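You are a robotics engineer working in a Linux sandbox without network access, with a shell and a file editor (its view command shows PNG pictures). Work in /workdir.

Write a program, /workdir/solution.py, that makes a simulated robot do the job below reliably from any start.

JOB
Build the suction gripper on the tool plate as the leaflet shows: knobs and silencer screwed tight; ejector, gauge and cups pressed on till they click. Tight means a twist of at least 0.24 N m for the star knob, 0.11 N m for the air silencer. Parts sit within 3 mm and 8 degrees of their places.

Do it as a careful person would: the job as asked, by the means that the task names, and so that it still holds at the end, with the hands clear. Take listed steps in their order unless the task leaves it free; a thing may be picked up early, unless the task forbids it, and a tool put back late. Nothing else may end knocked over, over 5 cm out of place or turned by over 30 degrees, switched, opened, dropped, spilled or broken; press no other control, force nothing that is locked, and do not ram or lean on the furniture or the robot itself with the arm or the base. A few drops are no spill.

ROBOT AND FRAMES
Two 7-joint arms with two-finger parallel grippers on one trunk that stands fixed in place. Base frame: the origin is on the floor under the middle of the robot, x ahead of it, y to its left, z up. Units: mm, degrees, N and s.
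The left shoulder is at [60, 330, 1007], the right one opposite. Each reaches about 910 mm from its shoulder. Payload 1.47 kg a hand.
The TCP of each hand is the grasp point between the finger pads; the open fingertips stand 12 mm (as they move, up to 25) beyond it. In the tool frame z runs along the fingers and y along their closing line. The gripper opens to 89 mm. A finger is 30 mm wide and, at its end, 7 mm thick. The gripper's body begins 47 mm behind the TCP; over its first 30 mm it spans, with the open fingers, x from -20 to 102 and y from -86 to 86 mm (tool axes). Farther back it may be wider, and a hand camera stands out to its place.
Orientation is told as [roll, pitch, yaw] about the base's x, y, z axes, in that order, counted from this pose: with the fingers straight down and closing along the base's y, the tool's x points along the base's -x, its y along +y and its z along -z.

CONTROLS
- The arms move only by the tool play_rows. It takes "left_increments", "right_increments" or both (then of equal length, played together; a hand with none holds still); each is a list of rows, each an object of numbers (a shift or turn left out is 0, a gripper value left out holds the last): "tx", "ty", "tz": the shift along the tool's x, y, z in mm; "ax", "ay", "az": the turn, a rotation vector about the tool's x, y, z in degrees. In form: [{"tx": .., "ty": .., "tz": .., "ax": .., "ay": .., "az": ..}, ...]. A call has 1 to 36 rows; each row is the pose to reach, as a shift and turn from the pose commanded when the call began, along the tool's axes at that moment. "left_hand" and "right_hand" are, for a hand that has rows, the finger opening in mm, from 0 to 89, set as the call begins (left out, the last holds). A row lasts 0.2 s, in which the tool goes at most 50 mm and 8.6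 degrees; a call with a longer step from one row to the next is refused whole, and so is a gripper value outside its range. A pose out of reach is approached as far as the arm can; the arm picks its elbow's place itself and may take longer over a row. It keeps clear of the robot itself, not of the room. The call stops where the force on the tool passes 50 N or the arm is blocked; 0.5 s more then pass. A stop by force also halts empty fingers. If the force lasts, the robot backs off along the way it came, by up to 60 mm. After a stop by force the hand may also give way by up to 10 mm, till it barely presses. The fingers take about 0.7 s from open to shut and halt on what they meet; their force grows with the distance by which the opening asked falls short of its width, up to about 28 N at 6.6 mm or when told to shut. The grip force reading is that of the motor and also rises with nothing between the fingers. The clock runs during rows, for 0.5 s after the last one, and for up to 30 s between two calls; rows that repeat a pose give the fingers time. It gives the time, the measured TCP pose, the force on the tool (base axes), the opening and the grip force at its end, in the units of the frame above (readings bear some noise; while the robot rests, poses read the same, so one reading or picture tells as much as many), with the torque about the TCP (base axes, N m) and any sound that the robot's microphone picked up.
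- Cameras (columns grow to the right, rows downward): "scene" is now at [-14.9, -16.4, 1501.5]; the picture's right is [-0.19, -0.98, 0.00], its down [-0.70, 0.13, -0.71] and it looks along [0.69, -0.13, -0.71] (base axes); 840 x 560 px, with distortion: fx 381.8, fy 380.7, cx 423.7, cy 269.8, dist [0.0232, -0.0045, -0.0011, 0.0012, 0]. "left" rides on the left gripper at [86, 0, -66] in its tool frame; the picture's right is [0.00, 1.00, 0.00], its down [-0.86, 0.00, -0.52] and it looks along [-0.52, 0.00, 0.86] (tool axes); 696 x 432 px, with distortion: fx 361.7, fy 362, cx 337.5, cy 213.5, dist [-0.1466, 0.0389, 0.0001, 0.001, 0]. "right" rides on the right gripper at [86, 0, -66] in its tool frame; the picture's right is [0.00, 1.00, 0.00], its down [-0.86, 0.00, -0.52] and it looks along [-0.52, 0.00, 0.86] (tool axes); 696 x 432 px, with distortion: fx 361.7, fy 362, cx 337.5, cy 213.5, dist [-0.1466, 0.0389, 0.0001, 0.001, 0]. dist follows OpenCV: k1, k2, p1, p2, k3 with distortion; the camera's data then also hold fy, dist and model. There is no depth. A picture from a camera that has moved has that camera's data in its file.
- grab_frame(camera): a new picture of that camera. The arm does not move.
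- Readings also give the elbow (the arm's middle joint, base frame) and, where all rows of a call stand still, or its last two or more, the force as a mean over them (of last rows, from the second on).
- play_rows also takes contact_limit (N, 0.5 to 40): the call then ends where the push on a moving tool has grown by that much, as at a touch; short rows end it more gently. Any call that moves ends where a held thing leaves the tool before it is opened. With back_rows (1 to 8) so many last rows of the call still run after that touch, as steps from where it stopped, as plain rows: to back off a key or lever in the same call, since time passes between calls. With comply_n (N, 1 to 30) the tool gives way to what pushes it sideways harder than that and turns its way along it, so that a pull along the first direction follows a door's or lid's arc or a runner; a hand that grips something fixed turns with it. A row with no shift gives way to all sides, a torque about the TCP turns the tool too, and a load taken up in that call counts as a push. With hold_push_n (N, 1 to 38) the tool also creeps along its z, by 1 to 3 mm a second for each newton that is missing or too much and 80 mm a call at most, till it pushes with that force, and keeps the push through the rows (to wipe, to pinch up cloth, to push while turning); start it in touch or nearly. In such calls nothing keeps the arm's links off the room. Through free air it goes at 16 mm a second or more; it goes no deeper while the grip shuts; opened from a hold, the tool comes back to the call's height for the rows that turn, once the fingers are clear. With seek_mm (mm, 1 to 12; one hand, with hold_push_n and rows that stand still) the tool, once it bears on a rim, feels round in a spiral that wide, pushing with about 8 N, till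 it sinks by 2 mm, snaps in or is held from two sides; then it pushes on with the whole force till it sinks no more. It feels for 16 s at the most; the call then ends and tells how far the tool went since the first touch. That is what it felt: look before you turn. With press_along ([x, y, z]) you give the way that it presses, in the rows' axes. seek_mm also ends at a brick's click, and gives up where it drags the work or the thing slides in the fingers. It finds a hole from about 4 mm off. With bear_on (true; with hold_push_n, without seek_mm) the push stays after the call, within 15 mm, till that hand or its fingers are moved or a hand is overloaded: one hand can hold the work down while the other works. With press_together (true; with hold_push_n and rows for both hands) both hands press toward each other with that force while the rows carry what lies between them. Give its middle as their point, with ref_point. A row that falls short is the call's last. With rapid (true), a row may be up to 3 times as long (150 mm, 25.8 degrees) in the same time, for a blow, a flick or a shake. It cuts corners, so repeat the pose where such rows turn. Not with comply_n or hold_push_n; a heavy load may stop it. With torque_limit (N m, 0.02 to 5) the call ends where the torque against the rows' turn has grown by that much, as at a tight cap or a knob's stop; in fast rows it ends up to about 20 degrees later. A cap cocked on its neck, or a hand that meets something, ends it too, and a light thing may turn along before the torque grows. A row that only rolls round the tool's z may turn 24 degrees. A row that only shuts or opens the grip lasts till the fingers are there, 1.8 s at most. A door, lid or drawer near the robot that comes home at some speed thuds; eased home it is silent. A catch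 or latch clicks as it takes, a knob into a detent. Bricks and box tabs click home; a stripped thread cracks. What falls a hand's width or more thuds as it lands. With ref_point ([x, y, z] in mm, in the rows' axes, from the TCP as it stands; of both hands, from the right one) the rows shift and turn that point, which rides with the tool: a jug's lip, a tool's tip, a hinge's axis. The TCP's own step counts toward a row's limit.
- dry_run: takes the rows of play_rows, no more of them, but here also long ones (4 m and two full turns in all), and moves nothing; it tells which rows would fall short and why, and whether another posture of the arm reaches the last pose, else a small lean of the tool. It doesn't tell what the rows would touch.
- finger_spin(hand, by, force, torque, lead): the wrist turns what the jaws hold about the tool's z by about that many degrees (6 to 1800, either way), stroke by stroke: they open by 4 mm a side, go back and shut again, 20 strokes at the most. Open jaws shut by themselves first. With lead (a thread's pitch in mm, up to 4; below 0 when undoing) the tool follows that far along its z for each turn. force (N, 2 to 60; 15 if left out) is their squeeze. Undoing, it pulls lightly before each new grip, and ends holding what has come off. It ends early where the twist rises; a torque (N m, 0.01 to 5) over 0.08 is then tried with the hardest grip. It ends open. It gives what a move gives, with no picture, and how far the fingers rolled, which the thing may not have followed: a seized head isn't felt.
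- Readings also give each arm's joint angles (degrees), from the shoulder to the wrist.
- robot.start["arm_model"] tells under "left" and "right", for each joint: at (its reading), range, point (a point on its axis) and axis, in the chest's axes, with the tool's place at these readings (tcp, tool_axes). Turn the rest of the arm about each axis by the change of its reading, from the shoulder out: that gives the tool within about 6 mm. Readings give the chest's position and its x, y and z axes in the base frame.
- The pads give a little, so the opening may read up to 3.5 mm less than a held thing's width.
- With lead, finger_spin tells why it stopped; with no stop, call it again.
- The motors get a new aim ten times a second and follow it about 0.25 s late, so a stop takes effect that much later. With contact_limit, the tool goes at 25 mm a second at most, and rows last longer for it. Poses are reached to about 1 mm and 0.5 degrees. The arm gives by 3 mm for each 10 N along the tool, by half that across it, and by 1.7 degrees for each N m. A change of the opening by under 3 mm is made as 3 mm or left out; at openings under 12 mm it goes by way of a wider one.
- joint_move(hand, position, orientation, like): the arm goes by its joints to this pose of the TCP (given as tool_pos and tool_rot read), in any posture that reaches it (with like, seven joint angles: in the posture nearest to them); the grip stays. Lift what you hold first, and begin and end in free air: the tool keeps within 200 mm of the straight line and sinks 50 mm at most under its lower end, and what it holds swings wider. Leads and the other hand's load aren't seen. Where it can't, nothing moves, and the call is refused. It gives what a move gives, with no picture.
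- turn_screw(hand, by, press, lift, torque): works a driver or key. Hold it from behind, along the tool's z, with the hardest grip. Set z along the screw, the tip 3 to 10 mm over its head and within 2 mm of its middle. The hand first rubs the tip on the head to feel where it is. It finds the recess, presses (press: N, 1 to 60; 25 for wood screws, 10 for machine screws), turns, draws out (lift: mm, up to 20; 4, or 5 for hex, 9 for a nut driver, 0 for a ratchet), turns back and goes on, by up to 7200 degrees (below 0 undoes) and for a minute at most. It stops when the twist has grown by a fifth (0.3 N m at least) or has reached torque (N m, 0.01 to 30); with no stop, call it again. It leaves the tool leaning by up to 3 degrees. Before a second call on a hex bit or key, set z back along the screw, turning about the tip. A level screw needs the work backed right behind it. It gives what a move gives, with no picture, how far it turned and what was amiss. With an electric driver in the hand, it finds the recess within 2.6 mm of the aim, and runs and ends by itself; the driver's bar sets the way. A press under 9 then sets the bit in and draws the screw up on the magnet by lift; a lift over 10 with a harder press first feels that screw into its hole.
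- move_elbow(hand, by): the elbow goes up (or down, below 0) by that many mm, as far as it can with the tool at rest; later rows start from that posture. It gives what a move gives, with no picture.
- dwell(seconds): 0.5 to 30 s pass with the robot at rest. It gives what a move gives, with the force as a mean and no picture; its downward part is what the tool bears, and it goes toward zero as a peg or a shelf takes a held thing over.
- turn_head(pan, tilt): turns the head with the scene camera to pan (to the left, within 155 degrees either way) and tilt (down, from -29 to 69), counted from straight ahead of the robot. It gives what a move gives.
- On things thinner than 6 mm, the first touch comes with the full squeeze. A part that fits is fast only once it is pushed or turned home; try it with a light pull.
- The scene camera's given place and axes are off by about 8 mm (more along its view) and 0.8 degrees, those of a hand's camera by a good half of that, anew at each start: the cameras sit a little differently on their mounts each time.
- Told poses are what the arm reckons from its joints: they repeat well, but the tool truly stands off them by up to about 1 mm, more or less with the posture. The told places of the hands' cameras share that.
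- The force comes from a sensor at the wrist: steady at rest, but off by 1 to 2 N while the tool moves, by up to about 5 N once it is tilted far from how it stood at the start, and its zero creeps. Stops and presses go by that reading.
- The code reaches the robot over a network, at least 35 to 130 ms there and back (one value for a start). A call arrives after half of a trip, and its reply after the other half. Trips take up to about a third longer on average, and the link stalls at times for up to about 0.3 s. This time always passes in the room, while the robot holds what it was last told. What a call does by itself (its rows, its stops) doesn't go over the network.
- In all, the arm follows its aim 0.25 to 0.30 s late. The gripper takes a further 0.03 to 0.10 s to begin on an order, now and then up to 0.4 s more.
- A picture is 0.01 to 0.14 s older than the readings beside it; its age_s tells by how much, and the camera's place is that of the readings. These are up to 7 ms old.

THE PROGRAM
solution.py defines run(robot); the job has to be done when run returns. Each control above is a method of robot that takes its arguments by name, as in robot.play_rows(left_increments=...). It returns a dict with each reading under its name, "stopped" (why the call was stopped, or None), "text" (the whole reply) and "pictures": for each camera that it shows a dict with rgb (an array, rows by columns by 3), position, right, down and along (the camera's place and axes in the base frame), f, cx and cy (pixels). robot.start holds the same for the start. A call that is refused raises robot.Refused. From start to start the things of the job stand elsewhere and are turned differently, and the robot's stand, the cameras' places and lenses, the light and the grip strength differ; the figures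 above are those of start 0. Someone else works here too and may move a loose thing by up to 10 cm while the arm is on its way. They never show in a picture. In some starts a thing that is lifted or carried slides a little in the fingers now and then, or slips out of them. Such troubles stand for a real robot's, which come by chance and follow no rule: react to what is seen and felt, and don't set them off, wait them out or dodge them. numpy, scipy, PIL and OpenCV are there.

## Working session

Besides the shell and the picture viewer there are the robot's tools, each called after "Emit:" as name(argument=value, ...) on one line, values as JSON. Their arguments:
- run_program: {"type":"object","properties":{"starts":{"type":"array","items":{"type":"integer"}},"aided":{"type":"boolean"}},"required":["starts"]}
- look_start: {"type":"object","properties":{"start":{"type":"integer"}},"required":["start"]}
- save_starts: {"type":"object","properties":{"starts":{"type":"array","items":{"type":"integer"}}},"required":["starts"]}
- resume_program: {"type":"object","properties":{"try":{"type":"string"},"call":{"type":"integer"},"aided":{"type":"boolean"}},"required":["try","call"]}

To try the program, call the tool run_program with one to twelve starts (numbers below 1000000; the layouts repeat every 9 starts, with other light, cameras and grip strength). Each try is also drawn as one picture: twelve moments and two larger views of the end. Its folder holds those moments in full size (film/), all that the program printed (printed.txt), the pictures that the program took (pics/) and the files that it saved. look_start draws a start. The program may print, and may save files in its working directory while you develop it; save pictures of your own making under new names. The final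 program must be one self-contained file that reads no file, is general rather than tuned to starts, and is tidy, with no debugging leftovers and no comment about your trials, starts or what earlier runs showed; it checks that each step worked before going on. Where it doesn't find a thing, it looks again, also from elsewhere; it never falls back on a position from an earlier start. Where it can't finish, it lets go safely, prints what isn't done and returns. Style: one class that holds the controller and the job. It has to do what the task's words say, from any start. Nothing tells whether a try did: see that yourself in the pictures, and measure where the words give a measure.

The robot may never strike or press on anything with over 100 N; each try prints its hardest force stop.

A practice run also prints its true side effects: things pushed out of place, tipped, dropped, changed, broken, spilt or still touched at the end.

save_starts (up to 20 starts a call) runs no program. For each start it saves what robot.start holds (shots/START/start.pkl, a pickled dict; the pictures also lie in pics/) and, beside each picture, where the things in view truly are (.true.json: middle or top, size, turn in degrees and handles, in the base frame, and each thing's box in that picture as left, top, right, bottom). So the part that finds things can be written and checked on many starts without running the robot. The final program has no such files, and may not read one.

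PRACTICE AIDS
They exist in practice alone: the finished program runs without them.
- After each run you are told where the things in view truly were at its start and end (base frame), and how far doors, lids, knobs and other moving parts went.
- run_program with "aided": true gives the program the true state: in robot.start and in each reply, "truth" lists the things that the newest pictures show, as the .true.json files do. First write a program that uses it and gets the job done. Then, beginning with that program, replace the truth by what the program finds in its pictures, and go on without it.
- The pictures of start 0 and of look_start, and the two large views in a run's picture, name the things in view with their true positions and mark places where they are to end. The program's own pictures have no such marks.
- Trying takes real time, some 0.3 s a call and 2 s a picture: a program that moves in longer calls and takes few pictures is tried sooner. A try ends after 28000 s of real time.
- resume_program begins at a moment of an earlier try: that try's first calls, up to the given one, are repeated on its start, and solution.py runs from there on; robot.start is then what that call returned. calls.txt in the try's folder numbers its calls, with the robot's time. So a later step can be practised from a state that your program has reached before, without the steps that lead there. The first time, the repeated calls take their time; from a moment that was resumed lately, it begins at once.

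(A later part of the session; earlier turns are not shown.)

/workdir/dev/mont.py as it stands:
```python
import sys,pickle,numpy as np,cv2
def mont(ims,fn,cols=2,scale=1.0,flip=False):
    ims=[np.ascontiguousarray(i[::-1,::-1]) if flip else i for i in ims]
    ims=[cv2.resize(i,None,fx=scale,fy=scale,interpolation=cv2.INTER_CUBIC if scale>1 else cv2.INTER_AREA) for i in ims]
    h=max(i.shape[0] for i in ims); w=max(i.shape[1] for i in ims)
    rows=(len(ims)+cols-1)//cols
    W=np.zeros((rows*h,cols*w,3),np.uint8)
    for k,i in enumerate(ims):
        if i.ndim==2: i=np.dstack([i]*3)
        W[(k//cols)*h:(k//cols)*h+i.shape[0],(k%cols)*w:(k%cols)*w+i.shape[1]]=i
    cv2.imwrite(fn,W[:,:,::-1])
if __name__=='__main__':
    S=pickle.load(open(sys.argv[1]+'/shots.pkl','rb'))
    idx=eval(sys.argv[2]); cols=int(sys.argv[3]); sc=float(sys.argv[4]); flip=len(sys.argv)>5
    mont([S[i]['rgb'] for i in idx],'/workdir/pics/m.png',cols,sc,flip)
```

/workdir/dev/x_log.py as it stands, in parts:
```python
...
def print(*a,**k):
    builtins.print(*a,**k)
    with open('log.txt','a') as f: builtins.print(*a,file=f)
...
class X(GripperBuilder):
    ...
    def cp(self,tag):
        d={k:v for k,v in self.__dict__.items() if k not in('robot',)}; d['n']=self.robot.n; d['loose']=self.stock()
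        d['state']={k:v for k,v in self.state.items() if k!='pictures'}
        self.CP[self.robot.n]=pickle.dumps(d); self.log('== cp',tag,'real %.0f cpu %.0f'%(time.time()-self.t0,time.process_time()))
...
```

```bash
cd /workdir; cut -c1-200 runs/026_start0/log.txt | grep -v "== cp" | tail -n +8
```

```text
  34    54 STEP 0 ejector [0. 0. 0.]
  36    58   pick ejector (710.1 352.5 739.6 y-83 t0) left hd -83 tilt 40 room 33.2  #16
  46    70    load #18 [-0.2  0.3  0. ] bias -1.4 sup 0.89/210 gap 28.1 
  48    75    load #19 [-0.1 -0.1  0. ] bias -1.4 sup 0.89/209 gap 28.1 
  48    75    measure #19 [-0.4  0.2  0. ] 0.0  hd -89
  51    79      lower [ 0.7 -0.2  1.1] F [-0.1 -0.3  2.8] gap 28.1
  56    85    ! ['heard: snap'] [709.5 -13.6 821.4] by push push
  65    96    press 9/1.0 13/1.0 18/0.7 21/0.7 25/-0.5 rise -0.5
  67    98 STEP 1 arm [70.  0.  0.]
  70   106   SHIFT spring (612.1 -103.1 740.4 y0 t0) right hd 60 tilt 30 room 10.0 slant #20
  76   115    grasp True gap 16.6
  77   116    set down (541.9 -490.5 740.4 y-60 t0)
  80   124      felt after 3.7 of 20.0 F [-0.8  1.2  0.3]
  85   130   notice #22 0.1s +spring[ 541 -492] missing {}
  88   136   pick arm (749.1 245.3 739.6 y177 t0) left hd -3 tilt 25 room 10.1  #23
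  98   147    load #25 [-0.3 -0.2  0. ] bias -1.1 sup 0.97/146 gap 29.9  true [1.1 0.5 0.9] tilt 0
 100   152    load #26 [-0.1  0.   0. ] bias -1.1 sup 0.93/146 gap 29.9  true [ 0.3 -0.3  0.4] tilt 0
 100   152    measure #26 [0.2 0.  0. ] 0.1  hd -90
 105   159      lower [ 0.1 -0.  10.8] F [-1.1  0.5 -3. ] gap 29.9
 107   166      lower [-0.1  0.2  0. ] F [-0.2  0.6 -3.3] gap 29.9
 107   166      SLID calls 2 rise 0.0
 111   172    arm at (-70.0 0.0 0.0 y-90 t0) #27 (-69.2 -0.4 -1.0 y-90 t1) 0.91
 113   175    measure #28 [ 0.1 -0.   0. ] 0.1  hd -25
 119   184    measure #29 [ 0.  -0.2  0. ] 0.0  hd 25
 128   199      lower [-0.5 -0.5  6.8] [-0.6 -0.4  2.1] F [ 0.8 -0.4 -2.2] gap 7.9
 130   205      SLID calls 2 rise 3.6
 135   215    arm at (70.0 0.0 0.0 y-90 t0) #30 (70.5 0.2 -0.7 y-90 t0) 0.81
 135   215 STEP 2 arm [-70.   0.   0.]
 137   219   pick arm (673.0 123.4 739.6 y30 t0) left hd 30 tilt 25 room 14.6  #31
 147   230    load #33 [-0.5 -0.5  0. ] bias -1.0 sup 1.00/143 gap 29.9  true [0.5 0.4 0.9] tilt 0
 149   236    load #34 [-0.1  0.   0. ] bias -1.0 sup 0.97/143 gap 29.9  true [ 1.  -0.6  0.1] tilt 0
 149   236    measure #34 [-0.  -0.1  0. ] 0.1  hd -90
 154   242      lower [ 0.1 -0.  10.8] F [-0.2  0.2 -3.5] gap 29.9
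 158   255      lower [0.  0.1 0.1] F [ 0.1  1.  -3. ] gap 29.9
 158   255      SLID calls 4 rise 0.1
 162   262    arm at (-70.0 0.0 0.0 y-90 t0) #35 (-69.3 -0.0 -0.6 y-90 t0) 0.97
 162   262 STEP 3 knob [70.  0. 16.]
 164   266   pick knob (543.8 388.1 739.6 y-176 t0) left hd 17 tilt 40 room 13.1  #36
 168   270   notice #37 0.3s +knob[575 437] -knob[544 388] missing {}
 169   271   PICK FAILED None 43.6
 172   275   pick knob (575.3 436.0 739.6 y78 t0) left hd 14 tilt 40 room 36.6  #38
 182   286    load #40 [-0.  -0.1  0. ] bias -1.4 sup 0.94/118 gap 34.6  true [0.8 0.9 0.4] tilt 1
 184   293    load #41 [ 0. -0.  0.] bias -1.4 sup 0.92/118 gap 34.6  true [1.1 0.2 0.9] tilt 1
 184   293    measure #41 [-0.2 -0.2  0. ] 0.3  hd 13
 189   299      lower [-0.2 -0.3  7.1] F [-0.3  0.6  0.1] gap 34.6
 284   527    screw 29 0.01 -0.01 -0.01 0.43 0.31 0.40 0.28 0.15 0.37 0.58
 286   530 STEP 4 knob [-70.   0.  16.]
 288   534   pick knob (531.0 305.7 739.6 y125 t0) left hd 10 tilt 35 room 159.8  #42
 298   546    load #44 [-0.2 -0.4  0. ] bias -0.2 sup 0.85/121 gap 34.9  true [1.3 0.4 0.4] tilt 1
 300   551    load #45 [0.2 0.  0. ] bias -0.2 sup 0.85/121 gap 34.9  true [0.8 0.  0.1] tilt 1
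 300   551    measure #45 [0.1 0.  0. ] -0.0  hd 8
 305   557      lower [-0.6  0.   7.6] F [-0.7 -0.4  0.5] gap 34.9
 396   774    screw 28 -0.07 -0.09 -0.03 -0.04 0.25 0.18 0.30 0.47 0.66 0.58
 398   776 STEP 5 silencer [  0. -25.  26.]
 400   781   pick silencer (895.7 300.6 739.6 y0 t0) left hd 0 tilt 45 room 26.4  #46
 410   792    load #48 [ 0.5 -0.2  0. ] bias 0.0 sup 0.64/55 gap 24.8 
 412   798    load #49 [ 0.2 -0.4  0. ] bias 0.0 sup 0.64/56 gap 24.8 
 412   798    measure #49 [0.5 0.1 0. ] 0.3  hd 9
 417   804      lower [-0.2 -0.6  4.5] F [-0.2  0.4  0.2] gap 24.8
 464   916    screw 14 -0.05 -0.03 -0.05 -0.04 -0.06 -0.08 0.12 0.16 0.15 0.34
 466   919 STEP 6 gauge [ 0. 29. 26.]
 468   923   pick gauge (810.4 389.1 739.6 y-116 t0) left hd 0 tilt 35 room 405.9  #50
 479   935    load #52 [ 0.1 -0.1  0. ] bias 0.9 sup 0.91/86 gap 35.6 
 481   941    load #53 [-0.  -0.1  0. ] bias 0.9 sup 0.94/86 gap 35.6 
 481   941    measure #53 [-0.1 -0.3  0. ] 0.2  hd -17
 486   947      lower [0.4 0.7 9.9] F [0.  1.8 0.2] gap 35.6
 490   952    ! ['heard: snap'] [707.1  10.9 845. ] by push push
 493   956    press 4/9.9 9/9.8 11/9.7 3/-0.1 rise -0.1
 495   958 STEP 7 bush [70. 97. 21.]
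 498   964   pick bush (550.5 -356.3 740.4 y0 t0) right hd 0 tilt 40 room 13.3  #54
 508   976    load #56 [-0.1 -0.3  0. ] bias 0.0 sup 0.91/68 gap 18.7  true [ 0.   0.7 -0.4] tilt 0
 510   984    load #57 [ 0. -0. -0.] bias 0.0 sup 0.79/67 gap 18.7  true [-0.2 -0.2 -0.8] tilt 0
 510   984    measure #57 [-0.2  0.3  0. ] 0.3  hd 30
 516   994      lower [ 0.1 -0.4  0.3] F [-2.3  1.4  3.4] gap 18.7
 518   996 STEP 8 bush [ 70. -97.  21.]
 520  1001   pick bush (531.0 -301.1 740.4 y0 t0) right hd 0 tilt 40 room 13.3  #58
 530  1012    load #60 [-0.1 -0.4  0. ] bias 0.0 sup 0.93/69 gap 18.7  true [-0.8  0.2 -0.4] tilt 0
 532  1017    load #61 [0.1 0.1 0. ] bias 0.0 sup 0.90/67 gap 18.7  true [-0.3  0.5 -1.3] tilt 0
 532  1017    measure #61 [ 0.2 -0.3  0. ] 0.3  hd 20
 537  1026      lower [0.2 0.5 0.3] F [-2.5  0.9  3.8] gap 18.7
 539  1029 STEP 9 bush [-70.  97.  21.]
 542  1034   pick bush (550.5 -179.0 740.4 y0 t0) right hd -10 tilt 40 room 11.1  #62
 552  1045    load #64 [-0.5 -0.3  0. ] bias 0.0 sup 0.88/68 gap 18.7  true [ 0.2  0.3 -0.4] tilt 0
 554  1049    load #65 [0.2 0.1 0. ] bias 0.0 sup 0.87/68 gap 18.7  true [-0.8  0.4 -0.7] tilt 0
 554  1049    measure #65 [0.2 0.3 0. ] 0.1  hd 40
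 558  1054      lower [ 0.1 -0.1 51.7] F [-1.3  0.5 -0.4] gap 18.7
 560  1064      lower [ 0.  -0.2  0.1] F [-2.6  0.   4.2] gap 18.7
 560  1064      SLID calls 2 rise 0.1
 562  1067 STEP 10 bush [-70. -97.  21.]
 565  1071   pick bush (612.0 -167.6 740.4 y0 t0) right hd 50 tilt 40 room 10.9  #66
 575  1082    load #68 [ 0.2 -0.2  0. ] bias 0.0 sup 0.93/68 gap 18.7  true [-1.1  0.9 -0.4] tilt 0
 576  1084    ! ['stopped in row 4 (right hand): the held thing left the tool; the commanded pose is now the measured one'] [ 607.8 -172.1  844. ] by travel bring
Trouble: a part slipped out of the fingers.
 580  1090   notice #69 0.3s +bush[ 615 -179] missing {}
 582  1093   pick bush (615.3 -179.0 740.4 y0 t0) right hd 50 tilt 40 room 9.9  #70
 589  1101    load #72 [ 0.1 -0.3  0. ] bias 0.0 sup 0.97/68 gap 18.7  true [-0.9  0.6 -0.4] tilt 0
 591  1104    load #73 [0.3 0.1 0. ] bias 0.0 sup 0.88/68 gap 18.7  true [-0.5  0.5 -0.6] tilt 0
 591  1104    measure #73 [ 0.3 -0.4  0. ] 0.3  hd 20
 596  1113      lower [0.3 0.  0.5] F [-3.   1.1  4.8] gap 18.7
 598  1116 STEP 11 spring [70. 97. 37.]
 600  1120   pick spring (540.8 -492.4 740.4 y0 t0) right hd -20 tilt 40 room 109.9  #74
 610  1132    load #76 [ 0.1 -0.5  0. ] bias 0.0 sup 0.86/36 gap 16.9  true [-0.8  1.  -0.4] tilt 0
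 612  1140    load #77 [-0.2 -0.  -0. ] bias 0.0 sup 0.89/36 gap 16.9  true [-0.1  0.1 -0.5] tilt 0
 612  1140    measure #77 [-0.3  0.2  0. ] 0.2  hd 20
 615  1146      lower [0.5 0.1 0.2] F [-2.2  0.9  3.3] gap 16.9
 617  1148 STEP 12 spring [ 70. -97.  37.]
 619  1153   pick spring (529.9 -226.5 740.4 y0 t0) right hd 0 tilt 40 room 11.5  #78
 629  1164    load #80 [-0.1 -0.4  0. ] bias 0.0 sup 0.83/35 gap 16.9  true [-0.   0.  -0.4] tilt 0
 631  1169    load #81 [0. 0. 0.] bias 0.0 sup 0.94/35 gap 16.9  true [-0.8  0.1 -0.7] tilt 0
 631  1169    measure #81 [ 0.2 -0.4  0. ] 0.3  hd 20
 636  1177      lower [0.7 0.  0.2] F [-1.9  1.3  4. ] gap 16.9
 638  1180 STEP 13 spring [-70.  97.  37.]
 640  1183   pick spring (656.3 -266.1 740.4 y0 t0) right hd 0 tilt 35 room 12.2  #82
 650  1195    load #84 [-0.1 -0.5 -0. ] bias 0.0 sup 0.86/36 gap 16.9  true [-0.6  1.  -0.4] tilt 0
 652  1201    load #85 [-0.1  0.1  0. ] bias 0.0 sup 0.91/35 gap 16.9  true [-0.6  0.  -0.3] tilt 0
 652  1201    measure #85 [-0.1  0.   0. ] 0.2  hd 30
 657  1209      lower [0.8 0.4 0.2] F [-1.3  1.1  4. ] gap 16.9
 659  1212 STEP 14 spring [-70. -97.  37.]
 661  1217   pick spring (748.9 -297.2 740.4 y0 t0) right hd 80 tilt 40 room 3.7 slant #86
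 670  1228    load #88 [ 0.4 -0.1  0. ] bias 0.0 sup 0.77/35 gap 16.9  true [-0.8  0.7 -0.4] tilt 0
 673  1233    load #89 [0.1 0.  0. ] bias 0.0 sup 0.94/35 gap 16.9  true [-0.8  0.5 -0.6] tilt 0
 673  1233    measure #89 [ 0.  -0.3  0. ] 0.2  hd 20
 678  1242      lower [0.3 0.5 0.1] F [-1.8  1.4  4.4] gap 16.9
 680  1244 STEP 15 cup [70. 97. 63.]
 682  1248   pick cup (587.4 -254.7 740.4 y0 t0) right hd 10 tilt 40 room 49.8  #90
 692  1259    load #92 [-0.  -0.6  0. ] bias 0.6 sup 0.99/86 gap 37.1  true [-1.1  0.7 -0.4] tilt 1
 694  1265    load #93 [0.  0.1 0. ] bias 0.6 sup 0.95/86 gap 37.1  true [-0.9 -0.2 -0.8] tilt 1
 694  1265    measure #93 [0. 0. 0.] 0.0 FAILED hd 30
 699  1271      lower [ 0.3  0.8 10.7] F [-0.9  1.4  0.4] gap 37.1
 705  1278    ! ['heard: snap'] [776.   75.3 891. ] by push push
 710  1284    press 4/10.6 7/10.6 10/10.6 12/10.6 15/10.3 9/-0.2 rise -0.2
 712  1286 STEP 16 cup [ 70. -97.  63.]
 714  1291   pick cup (719.4 -365.8 740.4 y0 t0) right hd 0 tilt 40 room 37.2  #94
 724  1303    load #96 [ 0.4 -0.3  0. ] bias 0.6 sup 1.00/87 gap 37.4  true [-0.7  0.6 -0.4] tilt 0
 726  1307    load #97 [-0.6 -0.1 -0. ] bias 0.6 sup 0.91/99 gap 43.9  true [-1.   0.1  0.6] tilt 0
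 726  1307    measure #97 [-0.1 -0.   0. ] 0.2  hd 20
 731  1313      lower [ 0.6 -0.1  0.9] F [-1.4  2.2  2.6] gap 44.3
 736  1319    ! ['heard: snap'] [ 776.3 -118.6  889. ] by push push
 745  1330    press 7/0.9 11/0.8 13/0.7 16/0.3 19/-0.6 rise -0.7
 747  1332 STEP 17 cup [-70.  97.  63.]
 749  1335   pick cup (739.0 -249.4 740.4 y0 t0) right hd 10 tilt 40 room 14.3  #98
 759  1347    load #100 [ 0.5 -0.4  0. ] bias 0.1 sup 0.99/87 gap 36.7  true [-0.6  0.1 -0.4] tilt 0
 761  1352    load #101 [-0.4 -0.3 -0. ] bias 0.1 sup 0.97/100 gap 43.6  true [-1.2  0.3  0.1] tilt 0
 761  1352    measure #101 [ 0.4 -0.2  0. ] 0.1  hd 40
 765  1358      lower [-0.1  0.4  1. ] F [-2.4  0.5  4.7] gap 43.6
 770  1363    ! ['heard: snap'] [636.6  73.6 890.5] by push push
 779  1374    press 9/1.0 12/0.9 15/0.7 18/0.7 22/-0.4 rise -0.4
 781  1377 STEP 18 cup [-70. -97.  63.]
 783  1380   pick cup (700.0 -155.6 740.4 y0 t0) right hd 70 tilt 45 room 4.4  #102
 793  1392    load #104 [0.5 0.2 0. ] bias 0.6 sup 1.00/86 gap 37.4  true [-0.5  0.1 -0.4] tilt 0
 795  1396    load #105 [-0.4 -0.3  0. ] bias 0.6 sup 0.99/100 gap 43.9  true [-0.1 -0.3 -0.2] tilt 1
 795  1396    measure #105 [ 0.1 -0.1  0. ] 0.3  hd 20
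 800  1402      lower [0.1 0.  1.1] F [-1.7  1.8  4.7] gap 43.9
 804  1407    ! ['heard: snap'] [ 634.3 -119.4  888.9] by push push
 811  1415    press 10/1.1 13/0.9 18/0.8 21/-0.4 rise -0.4
The suction gripper is built.
 814  1421 END real 1009 cpu 29
```

```bash
cd /workdir && echo --- 1; cut -c1-260 runs/026_start1/log.txt | tail -n 45; echo --- 2;  cut -c1-200 runs/026_start2/log.txt | grep -A14 "STEP 5"; echo --- 3;  cut -c1-200 runs/026_start3/log.txt | grep -A10 "STEP 5"; echo --- 5;  cut -c1-200 runs/026_start5/log.txt | grep -A70 "STEP 1"
```

```text
--- 1
 547  1069 STEP 10 bush [-70. -97.  21.]
 548  1072    ! ['right hand out of reach, approached as far as the arm can: row 7 (row 7: joint 7 at its end (1 is at the shoulder); short by 22.0 mm and 4.0 degrees)'] [631.8 -73.9 887.6] by travel handle
 549  1072   pick bush (637.2 -147.6 739.9 y0 t0) right hd 80 tilt 45 room 8.2 slant #64
 552  1077    ! ['right hand out of reach, approached as far as the arm can: row 1 (row 1: joint 7 at its end (1 is at the shoulder); short by 31.0 mm and 5.0 degrees)'] [636.9 -67.4 847.9] by settle pick_up
Trouble: a pose is out of reach.
 554  1079    ! ['right hand out of reach, approached as far as the arm can: row 1 (row 1: joint 7 at its end (1 is at the shoulder); short by 8.0 mm and 0.0 degrees)'] [636.6 -66.3 864.3] by let_go recover
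 556  1082   pick bush (637.2 -147.6 739.9 y0 t0) right hd 80 tilt 45 room 8.2 slant #65
 558  1086    ! ['stops so far: 1, the hardest at 50 N', 'stopped in row 2 (right hand): the force on the tool passed its limit at 50 N (the readings are from after the stop); the commanded pose is now the measured one'] [631.5 -69.  831.6] by settle pick_up
Trouble: a move was stopped in row 2 (right hand): the force on the tool passed its limit at 50 N (the readings are from after the stop).
 559  1092    ! ['stops so far: 1, the hardest at 50 N'] [630.5 -68.4 832.4] by let_go recover
 560  1093    ! ['stops so far: 1, the hardest at 50 N'] [631.9 -68.8 882.1] by let_go recover
 561  1095    ! ['right hand out of reach, approached as far as the arm can: row 3 (row 3: joint 7 at its end (1 is at the shoulder); short by 31.0 mm and 6.0 degrees)', 'stops so far: 1, the hardest at 50 N'] [633.  -71.1 882.2] by travel handle
 562  1095   pick bush (637.2 -147.6 739.9 y0 t0) right hd 80 tilt 45 room 8.2 slant #66
 563  1098    ! ['stops so far: 1, the hardest at 50 N'] [632.  -73.5 854.2] by travel pick_up
 564  1099    ! ['stops so far: 1, the hardest at 50 N'] [637.4 -64.4 843.4] by settle pick_up
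 565  1100    ! ['right hand out of reach, approached as far as the arm can: row 1 (row 1: joint 7 at its end (1 is at the shoulder); short by 31.0 mm and 5.0 degrees)', 'stops so far: 1, the hardest at 50 N'] [637.8 -65.9 842.2] by settle pick_up
Trouble: a pose is out of reach.
 566  1101    ! ['stops so far: 1, the hardest at 50 N'] [637.7 -65.8 842.2] by let_go recover
 567  1102    ! ['right hand out of reach, approached as far as the arm can: row 1 (row 1: joint 7 at its end (1 is at the shoulder); short by 6.0 mm and 0.0 degrees)', 'stops so far: 1, the hardest at 50 N'] [637.6 -64.9 861.2] by let_go recover
 568  1105    ! ['stops so far: 1, the hardest at 50 N'] [631.9 -74.3 850.9] by travel handle
 569  1105   pick bush (637.2 -147.6 739.9 y0 t0) right hd 80 tilt 45 room 8.2 slant #67
 570  1108    ! ['stops so far: 1, the hardest at 50 N'] [631.  -69.6 831. ] by travel pick_up
 571  1109    ! ['stops so far: 1, the hardest at 50 N'] [633.3 -69.6 830.4] by settle pick_up
 572  1110    ! ['right hand out of reach, approached as far as the arm can: row 1 (row 1: joint 7 at its end (1 is at the shoulder); short by 27.0 mm and 6.0 degrees)', 'stops so far: 1, the hardest at 50 N'] [633.2 -69.5 830.5] by settle pick_up
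Trouble: a pose is out of reach.
 573  1116    ! ['stops so far: 1, the hardest at 50 N'] [632.4 -69.4 830.6] by let_go recover
 574  1117    ! ['right hand out of reach, approached as far as the arm can: row 2 (row 2: joint 7 at its end (1 is at the shoulder); short by 25.0 mm and 0.0 degrees)', 'stops so far: 1, the hardest at 50 N'] [630.7 -68.9 831.6] by let_go recover
 575  1125    ! ['stops so far: 1, the hardest at 50 N'] [628.  -67.8 832. ] by travel handle
 576  1125   pick bush (637.2 -147.6 739.9 y0 t0) right hd 80 tilt 45 room 8.2 slant #68
 577  1128    ! ['stops so far: 1, the hardest at 50 N'] [631.6 -70.3 829.4] by travel pick_up
 578  1129    ! ['stops so far: 2, the hardest at 66 N', 'stopped in row 2 (right hand): the force on the tool passed its limit at 66 N (the readings are from after the stop); the commanded pose is now the measured one'] [631.5 -70.6 828.8] by settle pick_up
Trouble: a move was stopped in row 2 (right hand): the force on the tool passed its limit at 66 N (the readings are from after the stop).
 579  1135    ! ['stops so far: 2, the hardest at 66 N'] [630.5 -69.7 829.3] by let_go recover
 580  1137    ! ['stops so far: 2, the hardest at 66 N'] [632.7 -70.8 879. ] by let_go recover
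 581  1140    ! ['right hand out of reach, approached as far as the arm can: row 3 (row 3: joint 7 at its end (1 is at the shoulder); short by 28.0 mm and 5.0 degrees)', 'stops so far: 2, the hardest at 66 N'] [632.9 -77.2 880.9] by travel handle
 582  1140   pick bush (637.2 -147.6 739.9 y0 t0) right hd 80 tilt 45 room 8.2 slant #69
 583  1143    ! ['stops so far: 2, the hardest at 66 N'] [633.7 -78.9 852.7] by travel pick_up
 584  1144    ! ['stops so far: 2, the hardest at 66 N'] [639.2 -70.5 841.4] by settle pick_up
 585  1145    ! ['right hand out of reach, approached as far as the arm can: row 1 (row 1: joint 7 at its end (1 is at the shoulder); short by 30.0 mm and 5.0 degrees)', 'stops so far: 2, the hardest at 66 N'] [638.9 -72.  841.2] by settle pick_up
Trouble: a pose is out of reach.
 586  1146    ! ['stops so far: 2, the hardest at 66 N'] [638.9 -72.  841.2] by let_go recover
 587  1147    ! ['right hand out of reach, approached as far as the arm can: row 1 (row 1: joint 7 at its end (1 is at the shoulder); short by 4.0 mm and 0.0 degrees)', 'stops so far: 2, the hardest at 66 N'] [638.  -70.1 861.6] by let_go recover
Stopped: the bush could not be put on. Not put on: 1 x bush, 4 x spring, 4 x cup
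 588  1151    ! ['stops so far: 2, the hardest at 66 N'] [ 508.6 -184.2 1025.4] by travel park
 588  1151 END real 749 cpu 24
--- 2
 392   790 STEP 5 silencer [  0. -25.  26.]
 394   795   pick silencer (771.9 353.2 740.1 y0 t0) left hd 0 tilt 35 room 37.5  #41
 405   808    load #43 [0.6 0.2 0. ] bias 0.0 sup 0.85/53 gap 24.3 
 406   812    ! ['left hand out of reach, approached as far as the arm can: row 16 (row 16: the arm is stretched; short by 6.0 mm and 0.0 degrees)'] [726.7  92.  838.5] by travel bring
 407   812    load #44 [-0.1  0.   0. ] bias 0.0 sup 0.74/53 gap 24.3 
 407   812    measure #44 [-0.4  0.8  0. ] 0.1  hd 6
 409   814    ! ['left hand out of reach, approached as far as the arm can: row 1 (row 1: the arm is stretched; short by 20.0 mm and 1.0 degrees)'] [723.7  84.1 831.3] by settle bring
Trouble: a pose is out of reach.
 409   814    set down (772.4 352.7 740.1 y0 t0)
 410   818    ! ['left hand out of reach, approached as far as the arm can: row 19 (row 19: the arm is stretched; short by 9.0 mm and 0.0 degrees)'] [791.7 389.5 780. ] by travel set_down
 412   821      felt after 45.9 of 20.0 F [-0.9  0.4  2.1]
 415   824    ! ['left hand out of reach, approached as far as the arm can: row 1 (row 1: the arm is stretched; short by 31.0 mm and 0.0 degrees)'] [789.6 390.7 828.4] by travel view_of
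 416   826    ! ['left hand out of reach, approached as far as the arm can: row 3 (row 3: the arm is stretched; short by 10.0 mm and 1.0 degrees)'] [783.2 404.  854.7] by travel view_of
 417   826   notice #45 0.0s +silencer[796 390] missing {}
 418   827    ! ['left hand out of reach, approached as far as the arm can: row 3 (row 3: the arm is stretched; short by 37.0 mm and 2.0 degrees)'] [783.9 402.9 851.7] by travel handle
--- 3
 486   930 STEP 5 silencer [  0. -25.  26.]
 488   935   pick silencer (763.4 338.7 740.0 y0 t0) left hd 0 tilt 35 room 40.4  #46
 498   946    load #48 [ 0.5  0.  -0. ] bias 0.0 sup 0.67/49 gap 24.8 
 499   951    ! ['left hand out of reach, approached as far as the arm can: row 16 (row 16: the arm is stretched; short by 20.0 mm and 1.0 degrees)'] [723.   89.2 837.4] by travel bring
 500   951    load #49 [ 0. -0.  0.] bias 0.0 sup 0.60/50 gap 24.8 
 500   951    measure #49 [ 0.  -0.2  0. ] -0.1  hd 6
 502   953    ! ['left hand out of reach, approached as far as the arm can: row 1 (row 1: the arm is stretched; short by 22.0 mm and 0.0 degrees)'] [720.9  83.7 829.1] by settle bring
Trouble: a pose is out of reach.
 502   953    set down (763.4 338.7 740.0 y0 t0)
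 503   958    ! ['left hand out of reach, approached as far as the arm can: row 20 (row 20: joint 7 at its end (1 is at the shoulder); short by 15.0 mm and 0.0 degrees)'] [788.  407.8 779.6] by travel
 505   960      felt after 77.3 of 20.0 F [-1.   0.3  2.6]
--- 5
  69   101 STEP 1 arm [70.  0.  0.]
  72   109   SHIFT cup (818.0 -121.3 740.4 y0 t0) right hd 50 tilt 45 room 4.5  #20
  81   121    grasp True gap 36.7
  81   121    set down (540.5 -489.9 740.4 y-50 t0)
  84   130      felt after 10.1 of 20.0 F [-0.7  0.5  0.4]
  89   136   notice #22 0.1s +cup[ 465 -208] +cup[ 541 -491] missing {}
  92   142   pick arm (680.9 245.3 739.8 y176 t0) left hd -4 tilt 25 room 34.1  #23
 101   153    load #25 [0.4 0.2 0. ] bias -0.7 sup 1.00/146 gap 29.9  true [-0.3 -0.4  0.7] tilt 0
 103   158    load #26 [-0.1 -0.   0. ] bias -0.7 sup 1.00/146 gap 29.9  true [0.1 0.4 0.1] tilt 0
 103   158    measure #26 [ 0.3 -0.7  0. ] 0.1  hd -90
 106   163      lower [ 0.3 -0.1 10.7] F [ 0.6  0.  -2.8] gap 29.9
 108   169      lower [-0.2  0.2  0.1] F [-2.1  1.8  1.3] gap 29.9
 108   169      SLID calls 2 rise 0.1
 112   176    arm at (-70.0 0.0 0.0 y-90 t0) #27 (-70.0 -0.2 -0.3 y-90 t0) 0.94
 114   179    measure #28 [0.1 0.  0. ] 0.1  hd -25
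 120   187    measure #29 [-0.2 -0.   0. ] -0.1  hd 25
 126   197    ! ['right hand out of reach, approached as far as the arm can: row 8 (row 8: the arm is stretched; short by 9.0 mm and 0.0 degrees)'] [ 720.6 -118.6  891.3] by put_arm do_step
 128   200      lower [-46.    0.   33.4] [-58.6  -0.1  33.9] F [-0.8 -1.3  0. ] gap 8.0
 130   203      lower [-44.7  -0.3  33.4] [-56.7  -0.   33.8] F [-1.4 -1.3 -0.1] gap 8.0
 132   205      lower [-45.3   1.3  33.3] [-57.    1.3  34. ] F [-0.6 -1.4 -0.5] gap 8.0
 134   208      lower [-46.6   0.9  33.3] [-58.4   1.   34. ] F [-0.4 -1.2 -0.2] gap 8.0
 136   211      lower [-46.9  -1.3  33.5] [-58.   -1.3  33.8] F [-0.3 -1.7 -0.5] gap 8.0
 138   214      lower [-45.   -1.8  33.8] [-57.1  -1.5  34. ] F [-1.2 -1.2 -0.6] gap 8.0
 140   217      lower [-42.2  -0.6  25.7] [-54.5  -0.4  26. ] F [-0.8 -1.4 -0.6] gap 8.0
 142   220      lower [-42.3   1.9  25.7] [-54.5   1.8  25.9] F [ 0.2 -0.7  0.1] gap 8.0
 144   223      lower [-44.5   2.7  25.9] [-54.    2.5  25.7] F [ 2.3 -1.3 -1.6] gap 8.0
 146   226      lower [-45.1   2.4  25.7] [-54.1   1.6  26. ] F [ 4.4 -0.3 -2.6] gap 8.0
 148   228      lower [-46.4   1.4  26.6] [-54.9   0.4  26.9] F [ 1.4 -0.8 -3.3] gap 8.0
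 150   231      lower [-47.   -1.7  25.5] [-54.2  -2.4  25.8] F [ 2.8 -1.9 -0.5] gap 8.0
 152   234      lower [-46.1  -3.   25.4] [-54.3  -3.5  25.2] F [-0.4 -1.5  0. ] gap 8.0
 154   237      lower [-45.2  -3.5  25.5] [-52.1  -4.   25.4] F [-0.9 -1.1 -0.1] gap 8.0
 156   240      lower [-43.4  -2.7  26.3] [-50.9  -1.9  29.5] F [ 0.3 -0.1  1.2] gap 8.0
 158   243    ! ['right hand out of reach, approached as far as the arm can: row 1 (row 1: the arm is stretched; short by 21.0 mm and 0.0 degrees)'] [ 725.2 -120.2  882.1] by put_arm do_step
Trouble: the arm did not find its way in.
Trouble: the arm is not on its pins.
 174   272   notice #34 0.2s -cup[ 465 -208] missing {'arm': 1}
 183   286   notice #38 0.9s +arm[749 -25 800]t90 missing {}
 185   290   pick arm (674.7 141.5 739.8 y17 t0) left hd 17 tilt 25 room 23.3  #39
 188   294    ! ['stopped in row 3 (left hand): the held thing left the tool; the commanded pose is now the measured one'] [669.9 141.6 798.9] by settle pick_up
Trouble: a part slipped out of the fingers.
 192   300   notice #40 0.8s +arm[679 150] -arm[675 141] missing {}
 194   302   pick arm (678.8 150.1 739.8 y17 t0) left hd 17 tilt 25 room 27.4  #41
 201   311    load #43 [-0.1  0.2 -0. ] bias -0.8 sup 1.00/147 gap 29.9  true [ 0.2 -0.3  0.7] tilt 0
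 203   316    load #44 [-0.1  0.   0. ] bias -0.8 sup 1.00/147 gap 29.9  true [-0.3 -0.1  0.3] tilt 0
 203   316    measure #44 [ 0.1 -0.3  0. ] 0.0  hd -90
 205   321      lower [-0.   0.2 -0.2] F [ 0.3  0.  -2. ] gap 29.9
 209   327    arm at (-70.0 0.0 0.0 y-90 t0) #45 (-69.7 0.2 -0.7 y-90 t0) 0.98
 211   330    measure #46 [-0.2 -0.   0. ] 0.3  hd -25
 214   335    measure #47 [ 0.6 -0.4  0. ] 0.2  hd 25
 216   338    ! ['stops so far: 1, the hardest at 71 N', 'stopped in row 4 (right hand): the force on the tool passed its limit at 71 N (the readings are from after the stop); the commanded pose is no
 217   340    ! ['stops so far: 1, the hardest at 71 N'] [ 603.8 -121.1  796.9] by put_arm do_step
 218   341    ! ['stops so far: 1, the hardest at 71 N'] [ 604.4 -122.7  887.9] by put_arm do_step
 219   344    ! ['stops so far: 1, the hardest at 71 N'] [ 561.2 -351.1 1009.4] by travel park
Trouble: a move was stopped in row 4 (right hand): the force on the tool passed its limit at 71 N (the readings are from after the stop).
 220   345    ! ['stops so far: 1, the hardest at 71 N'] [637.1  78.5 933.1] by let_go recover
 221   346    ! ['stops so far: 1, the hardest at 71 N'] [637.7  78.3 983.3] by let_go recover
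 222   349    ! ['stops so far: 1, the hardest at 71 N'] [544.5   4.3 952.8] by travel view_of
 223   349    arm at (-70.0 0.0 0.0 y-90 t0) #48 (-69.8 0.0 -0.6 y-90 t0) 0.98
 224   352    ! ['stops so far: 1, the hardest at 71 N'] [637.5  78.4 898. ] by travel pass_over
 225   352    measure #49 [-0.4 -0.4  0. ] 0.3  hd -25
 226   354    ! ['stops so far: 1, the hardest at 71 N'] [636.7  78.1 843.1] by settle pass_over
 227   355    ! ['stops so far: 1, the hardest at 71 N'] [637.8  78.4 842.9] by settle pass_over
 228   356    ! ['stops so far: 1, the hardest at 71 N'] [636.6  78.5 843. ] by settle pass_over
 229   357    ! ['stops so far: 1, the hardest at 71 N'] [637.8  78.4 843.9] by settle pass_over
 230   360    ! ['stops so far: 1, the hardest at 71 N'] [ 638.4 -118.3  898.6] by travel pass_over
 231   360    measure #50 [-0.2 -0.2  0. ] -0.0  hd 26
 232   362    ! ['stops so far: 1, the hardest at 71 N'] [ 638.9 -118.9  843.6] by settle pass_over
 233   363    ! ['stops so far: 1, the hardest at 71 N'] [ 637.7 -118.5  843.8] by settle pass_over
 234   364    ! ['stops so far: 1, the hardest at 71 N'] [ 637.6 -118.3  843.9] by put_arm do_step
 235   366    ! ['stops so far: 1, the hardest at 71 N'] [ 637.9 -118.9  891. ] by put_arm do_step
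 236   368    ! ['right hand out of reach, approached as far as the arm can: row 8 (row 8: the arm is stretched; short by 8.0 mm and 0.0 degrees)', 'stops so far: 1, the hardest at 71 N'] [ 724.2 -118
```

```bash
cd /workdir && head -c 600 runs/026_start2/calls.txt; ls runs/026_start2 shots | head -30; python3 - <<'E'
import pickle,numpy as np,glob
np.set_printoptions(precision=1,suppress=True,linewidth=200)
s=pickle.load(open(sorted(glob.glob('/workdir/shots/*/start.pkl'))[0],'rb'))
for h in('left','right'):
    m=s['arm_model'][h]; print(h,m)
import sys; sys.path.insert(0,'dev')
from off import *
import builtins
for r in (0,1,2,3,4,5):
    C=pickle.load(open('/workdir/runs/026_start%d/cp.pkl'%r,'rb'))
    for n,d in C.items():
        try: d=pickle.loads(d)
        except Exception as e: print(e); break
        st=d['state']; h=d['hand']; print(r,n,d['done'],'L',np.round(st['left_joint angles']).astype(int),np.round(st['left_elbow']).astype(int),'R',np.round(st['right_joint angles']).astype(int),np.round(st['right_elbow']).astype(int))
E
```

```text
1 6.0 s play_rows
2 8.7 s play_rows
3 8.8 s grab_frame
4 10.9 s play_rows
5 11.0 s grab_frame
6 14.5 s play_rows
7 14.6 s grab_frame
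8 17.5 s play_rows
9 17.6 s grab_frame
10 19.7 s play_rows
11 19.8 s grab_frame
12 23.3 s play_rows
13 23.4 s grab_frame
14 26.1 s play_rows
15 26.2 s grab_frame
16 29.0 s play_rows
17 29.1 s grab_frame
18 31.5 s play_rows
19 34.2 s play_rows
20 34.3 s grab_frame
21 36.4 s play_rows
22 36.5 s grab_frame
23 40.0 s play_rows
24 40.1 s grab_frame
25 43.0 s play_rows
26 43.1 s grab_frame
27 45.3 s play_rows
28 45.4 s grab_frame
29 49.0 s play_rows
30 49.0 s grab_framruns/026_start2:
calls.txt
cp.pkl
film
film.png
log.txt
pics
printed.txt
shots.pkl
solution.py

shots:
0
1
2
3
4
5
6
7
8
left {'at': [39.42, -14.21, -14.06, 122.56, -3.61, 71.31, -153.07], 'range': [[-175.0, 175.0], [-116.0, 118.0], [-175.0, 175.0], [-3.0, 181.0], [-175.0, 175.0], [-95.0, 178.0], [-175.0, 175.0]], 'point': [[60.0, 330.0, 0.0], [60.0, 330.0, 0.0], [4.5, 375.7, 284.0], [50.7, 354.2, 296.5], [364.2, 200.3, 259.8], [364.2, 200.3, 259.8], [431.9, 165.9, 162.8]], 'axis': [[0.0, 0.0, -1.0], [0.635, 0.7725, 0.0], [0.1896, -0.1558, -0.9694], [0.4342, 0.8989, -0.0596], [-0.8443, 0.4291, 0.321], [0.4531, 0.8915, 0.0], [0.0005, -0.0003, 1.0]], 'slides': [False, False, False, False, False, False, False], 'tcp': [431.8, 165.9, 13.0], 'tool_axes': [[-1.0, 0.0002, 0.0005], [0.0002, 1.0, 0.0003], [-0.0005, 0.0003, -1.0]]}
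right {'at': [-9.49, -18.08, -32.47, 110.07, -9.6, 85.39, 140.15], 'range': [[-175.0, 175.0], [-116.0, 118.0], [-175.0, 175.0], [-3.0, 181.0], [-175.0, 175.0], [-95.0, 178.0], [-175.0, 175.0]], 'point': [[60.0, -330.0, 0.0], [60.0, -330.0, 0.0], [-29.7, -315.0, 278.5], [7.2, -349.7, 292.3], [265.5, -582.5, 341.0], [265.5, -582.5, 341.0], [323.9, -631.3, 244.0]], 'axis': [[0.0, 0.0, 1.0], [0.165, 0.9863, 0.0], [-0.3061, 0.0512, 0.9506], [0.6425, 0.7479, 0.1666], [0.7649, -0.6392, -0.0802], [0.6413, 0.7673, 0.0004], [0.0004, 0.0002, -1.0]], 'slides': [False, False, False, False, False, False, False], 'tcp': [324.0, -631.2, 94.2], 'tool_axes': [[-1.0, 0.0006, -0.0004], [0.0006, 1.0, 0.0002], [0.0004, 0.0002, -1.0]]}
0 34 0 L [-21 -18  30 144   9  19   4] [  24  288 1300] R [-18 -15  15 137  11  27 -11] [  40 -309 1303]
0 67 1 L [  8  52  19  67  30  53 -89] [ 318  279 1146] R [-18 -15  15 137  11  27 -11] [  40 -309 1303]
0 135 2 L [ 15  27  14  98 -14  24  10] [ 228  271 1246] R [-26 -15  23 136  16  28 -14] [  41 -298 1302]
0 162 3 L [ 15   5  18 127  -4  15   3] [ 129  294 1294] R [-25 -15  22 137  16  27 -14] [  42 -300 1303]
0 286 4 L [ 10  52  21  75 -33  17  16] [ 313  267 1151] R [-25 -15  22 137  15  27 -14] [  42 -300 1303]
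0 398 5 L [ 57  31 -25 108  36  11 -23] [ 182  182 1234] R [-24 -15  21 137  15  27 -14] [  42 -301 1303]
0 466 6 L [ 63  49 -41  83  20  28  23] [ 201  125 1170] R [-24 -15  21 137  15  27 -14] [  42 -301 1303]
0 495 7 L [ 51  38 -27  96  23  16  -3] [ 215  177 1209] R [-24 -15  21 137  15  27 -14] [  42 -301 1303]
0 518 8 L [ 49 -22 -50 136 -31  30  20] [  39  415 1291] R [ 47  59 -29  63  46  25 -26] [ 266 -145 1117]
0 539 9 L [ 49 -22 -50 136 -31  30  20] [  39  415 1291] R [ 29  41 -13  91  40  11 -35] [ 266 -228 1196]
0 562 10 L [ 49 -21 -50 136 -31  29  20] [  41  413 1292] R [ 31  32   6 106  11   2 -16] [ 230 -223 1227]
0 598 11 L [ 49 -21 -50 136 -31  29  20] [  41  413 1292] R [ 20  19   2 128   9  -7  -8] [ 194 -280 1268]
0 617 12 L [ 49 -21 -50 136 -30  29  20] [  41  413 1292] R [ 46  57 -25  63  23  25   1] [ 266 -151 1126]
0 638 13 L [ 49 -21 -50 136 -30  29  20] [  41  412 1292] R [ 6 38 11 94 -9  9  1] [ 279 -296 1206]
0 659 14 L [ 49 -21 -50 136 -30  29  20] [  41  412 1292] R [ 39  31  -4 101  -6  14  11] [ 215 -211 1232]
0 680 15 L [ 49 -21 -50 136 -30  29  19] [  41  412 1292] R [ 25  16  -2 127  20  -4 -17] [ 181 -275 1273]
0 712 16 L [ 49 -21 -50 136 -30  29  19] [  41  412 1293] R [35 51 -9 63 12 26 -7] [ 279 -187 1150]
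0 747 17 L [ 48 -21 -50 136 -30  29  19] [  41  412 1293] R [ 21  34  -5  92  16  15 -16] [ 256 -260 1220]
0 781 18 L [ 48 -21 -50 136 -30  29  19] [  41  412 1293] R [ 34  26   2 104  15  10 -19] [ 206 -230 1246]
1 34 0 L [-11 -16  20 144   0  19  10] [  29  306 1302] R [-16 -15  13 137   9  26 -10] [  40 -312 1303]
1 67 1 L [ 16  52   5  64  41  58 -93] [ 312  255 1146] R [-16 -15  13 137   9  26 -10] [  40 -312 1303]
1 114 2 L [ 48  29 -23  97  22  23 -15] [ 199  206 1239] R [-14 -15  11 137   9  27 -10] [  39 -314 1304]
1 138 3 L [ 58   7 -24 128   9  13  -6] [ 122  270 1292] R [-14 -15  11 137   9  27 -10] [  39 -314 1304]
1 251 4 L [ 56  59 -42  72  42  23  -2] [ 242  126 1124] R [-14 -15  11 137   9  27 -10] [  39 -315 1304]
1 386 5 L [ 32  28   0 108  27  10 -33] [ 215  233 1242] R [-14 -14  11 137   9  27 -10] [  39 -315 1304]
1 454 6 L [ 63  48 -41  83  23  26  18] [ 202  127 1172] R [-13 -14  11 137   9  27 -10] [  39 -315 1304]
1 484 7 L [ 70  64 -63  71  28  52  54] [ 199   89 1113] R [-13 -14  11 137   9  27 -10] [  39 -315 1304]
1 509 8 L [ 127   21 -131  136   35   31  -28] [  49  249 1293] R [ 48  60 -30  63  46  26 -25] [ 265 -143 1116]
1 528 9 L [ 126   21 -131  136   35   31  -28] [  49  248 1293] R [ 39  43 -26  89  57  16 -45] [ 257 -200 1188]
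1 547 10 L [ 126   21 -131  136   35   31  -28] [  49  248 1293] R [  17   54   46   69  112  -40 -131] [ 296 -219 1151]
2 34 0 L [-19 -18  29 144   8  19   4] [  26  291 1300] R [-16 -15  13 137  10  26 -10] [  39 -312 1303]
2 70 1 L [  6  53  21  66  26  53 -87] [ 320  282 1143] R [-16 -15  13 137  10  26 -10] [  39 -312 1303]
2 119 2 L [ 38  27 -11  96  11  24  -7] [ 208  228 1244] R [-14 -15  12 137  10  26 -10] [  39 -314 1303]
2 144 3 L [ 46   6 -12 126   3  15  -2] [ 124  279 1293] R [-14 -14  12 138  10  26 -10] [  42 -314 1304]
2 254 4 L [ 42  51 -22  75  32  18 -16] [ 265  170 1152] R [-14 -14  11 138  10  26 -10] [  42 -315 1304]
2 392 5 L [  -4   73   86   78   80  -65 -128] [ 344  295 1090] R [-14 -14  11 138  10  26 -10] [  42 -315 1304]
3 34 0 L [-12 -17  21 144   2  19   9] [  27  304 1302] R [-15 -15  12 137  10  26 -10] [  39 -313 1303]
3 68 1 L [ 15  52   6  64  40  57 -92] [ 313  257 1146] R [-15 -15  12 137  10  26 -10] [  39 -313 1303]
3 117 2 L [ 47  28 -21  98  22  23 -15] [ 198  210 1242] R [-14 -15  11 137  10  26 -10] [  39 -315 1304]
3 170 3 L [ 48   6 -14 128   6  13  -5] [ 124  278 1293] R [-14 -14  11 138   9  26 -10] [  41 -315 1304]
3 282 4 L [ 33  50 -10  75  36  19 -36] [ 280  198 1158] R [-13 -14  11 138   9  26 -10] [  41 -316 1304]
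3 486 5 L [  -2   73   86   72   86  -63 -140] [ 343  289 1088] R [-13 -14  10 138   9  26  -9] [  41 -316 1304]
4 34 0 L [-21 -18  31 144   9  20   3] [  25  288 1300] R [-17 -15  14 137  11  26 -10] [  39 -310 1303]
4 70 1 L [  8  52  17  66  30  54 -88] [ 318  276 1146] R [-17 -15  14 137  11  26 -10] [  39 -310 1303]
4 143 2 L [ 11  27  19  98 -18  24  13] [ 232  279 1244] R [-46 -19  42 136  29  30 -24] [  43 -263 1296]
4 210 3 L [-11   8  44 128 -16  14  12] [ 141  308 1293] R [-46 -19  42 136  29  30 -24] [  43 -263 1297]
4 324 4 L [ 23  49   4  75 -28  18  31] [ 294  227 1159] R [-45 -19  41 136  28  30 -23] [  43 -265 1297]
4 441 5 L [ 12  29  18 109 -24   9  14] [ 238  275 1239] R [-44 -19  40 136  28  29 -23] [  43 -266 1297]
4 510 6 L [ 45  41 -17  84 -11  26  38] [ 233  177 1194] R [-44 -19  40 136  27  29 -22] [  43 -267 1297]
4 547 7 L [ 42  36 -18  95  -3  17  22] [ 227  199 1216] R [-43 -19  40 136  27  29 -22] [  43 -267 1297]
4 572 8 L [ 25 -16 -28 138 -12  26   6] [  39  367 1302] R [ 22  56  12  65 -20  21  10] [ 307 -220 1131]
4 594 9 L [ 25 -16 -27 138 -12  26   6] [  39  366 1302] R [ -1  41  19  92 -32   9  18] [ 291 -318 1194]
4 615 10 L [ 25 -16 -27 138 -12  26   6] [  39  366 1302] R [ 15  34  18 104 -32   4  18] [ 253 -260 1222]
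4 634 11 L [ 25 -16 -27 138 -12  25   6] [  39  366 1302] R [ 17  19  -1 128 -24  -8  20] [ 197 -288 1268]
4 654 12 L [ 25 -16 -27 138 -12  25   6] [  39  366 1302] R [ 22  54  11  65 -17  22   9] [ 304 -219 1137]
4 675 13 L [ 25 -16 -27 138 -12  25   6] [  39  366 1302] R [ 20  37  -5  94 -14   9  20] [ 267 -258 1208]
4 693 14 L [ 25 -16 -27 138 -12  25   6] [  39  366 1302] R [ 37  30  -3 106 -16   4  20] [ 215 -217 1234]
4 714 15 L [ 25 -16 -27 138 -12  25   6] [  39  366 1302] R [ 51  18 -30 128  -4  -2  18] [ 167 -242 1271]
4 750 16 L [ 25 -16 -27 138 -12  25   6] [  39  366 1302] R [ 24  51   8  63 -10  26   5] [ 295 -215 1149]
4 786 17 L [ 25 -16 -27 138 -12  25   6] [  39  366 1302] R [ 6 35 11 92 -8 14  0] [ 267 -297 1219]
4 815 18 L [ 25 -16 -27 138 -12  25   6] [  39  366 1302] R [ 25  26  11 109   1   1  -9] [ 216 -247 1246]
5 34 0 L [-19 -18  28 144   7  19   4] [  26  292 1300] R [-14 -15  11 137   9  26 -10] [  39 -314 1304]
5 69 1 L [  9  53  17  65  31  54 -90] [ 318  275 1144] R [-14 -15  11 137   9  26 -10] [  39 -314 1304]
```

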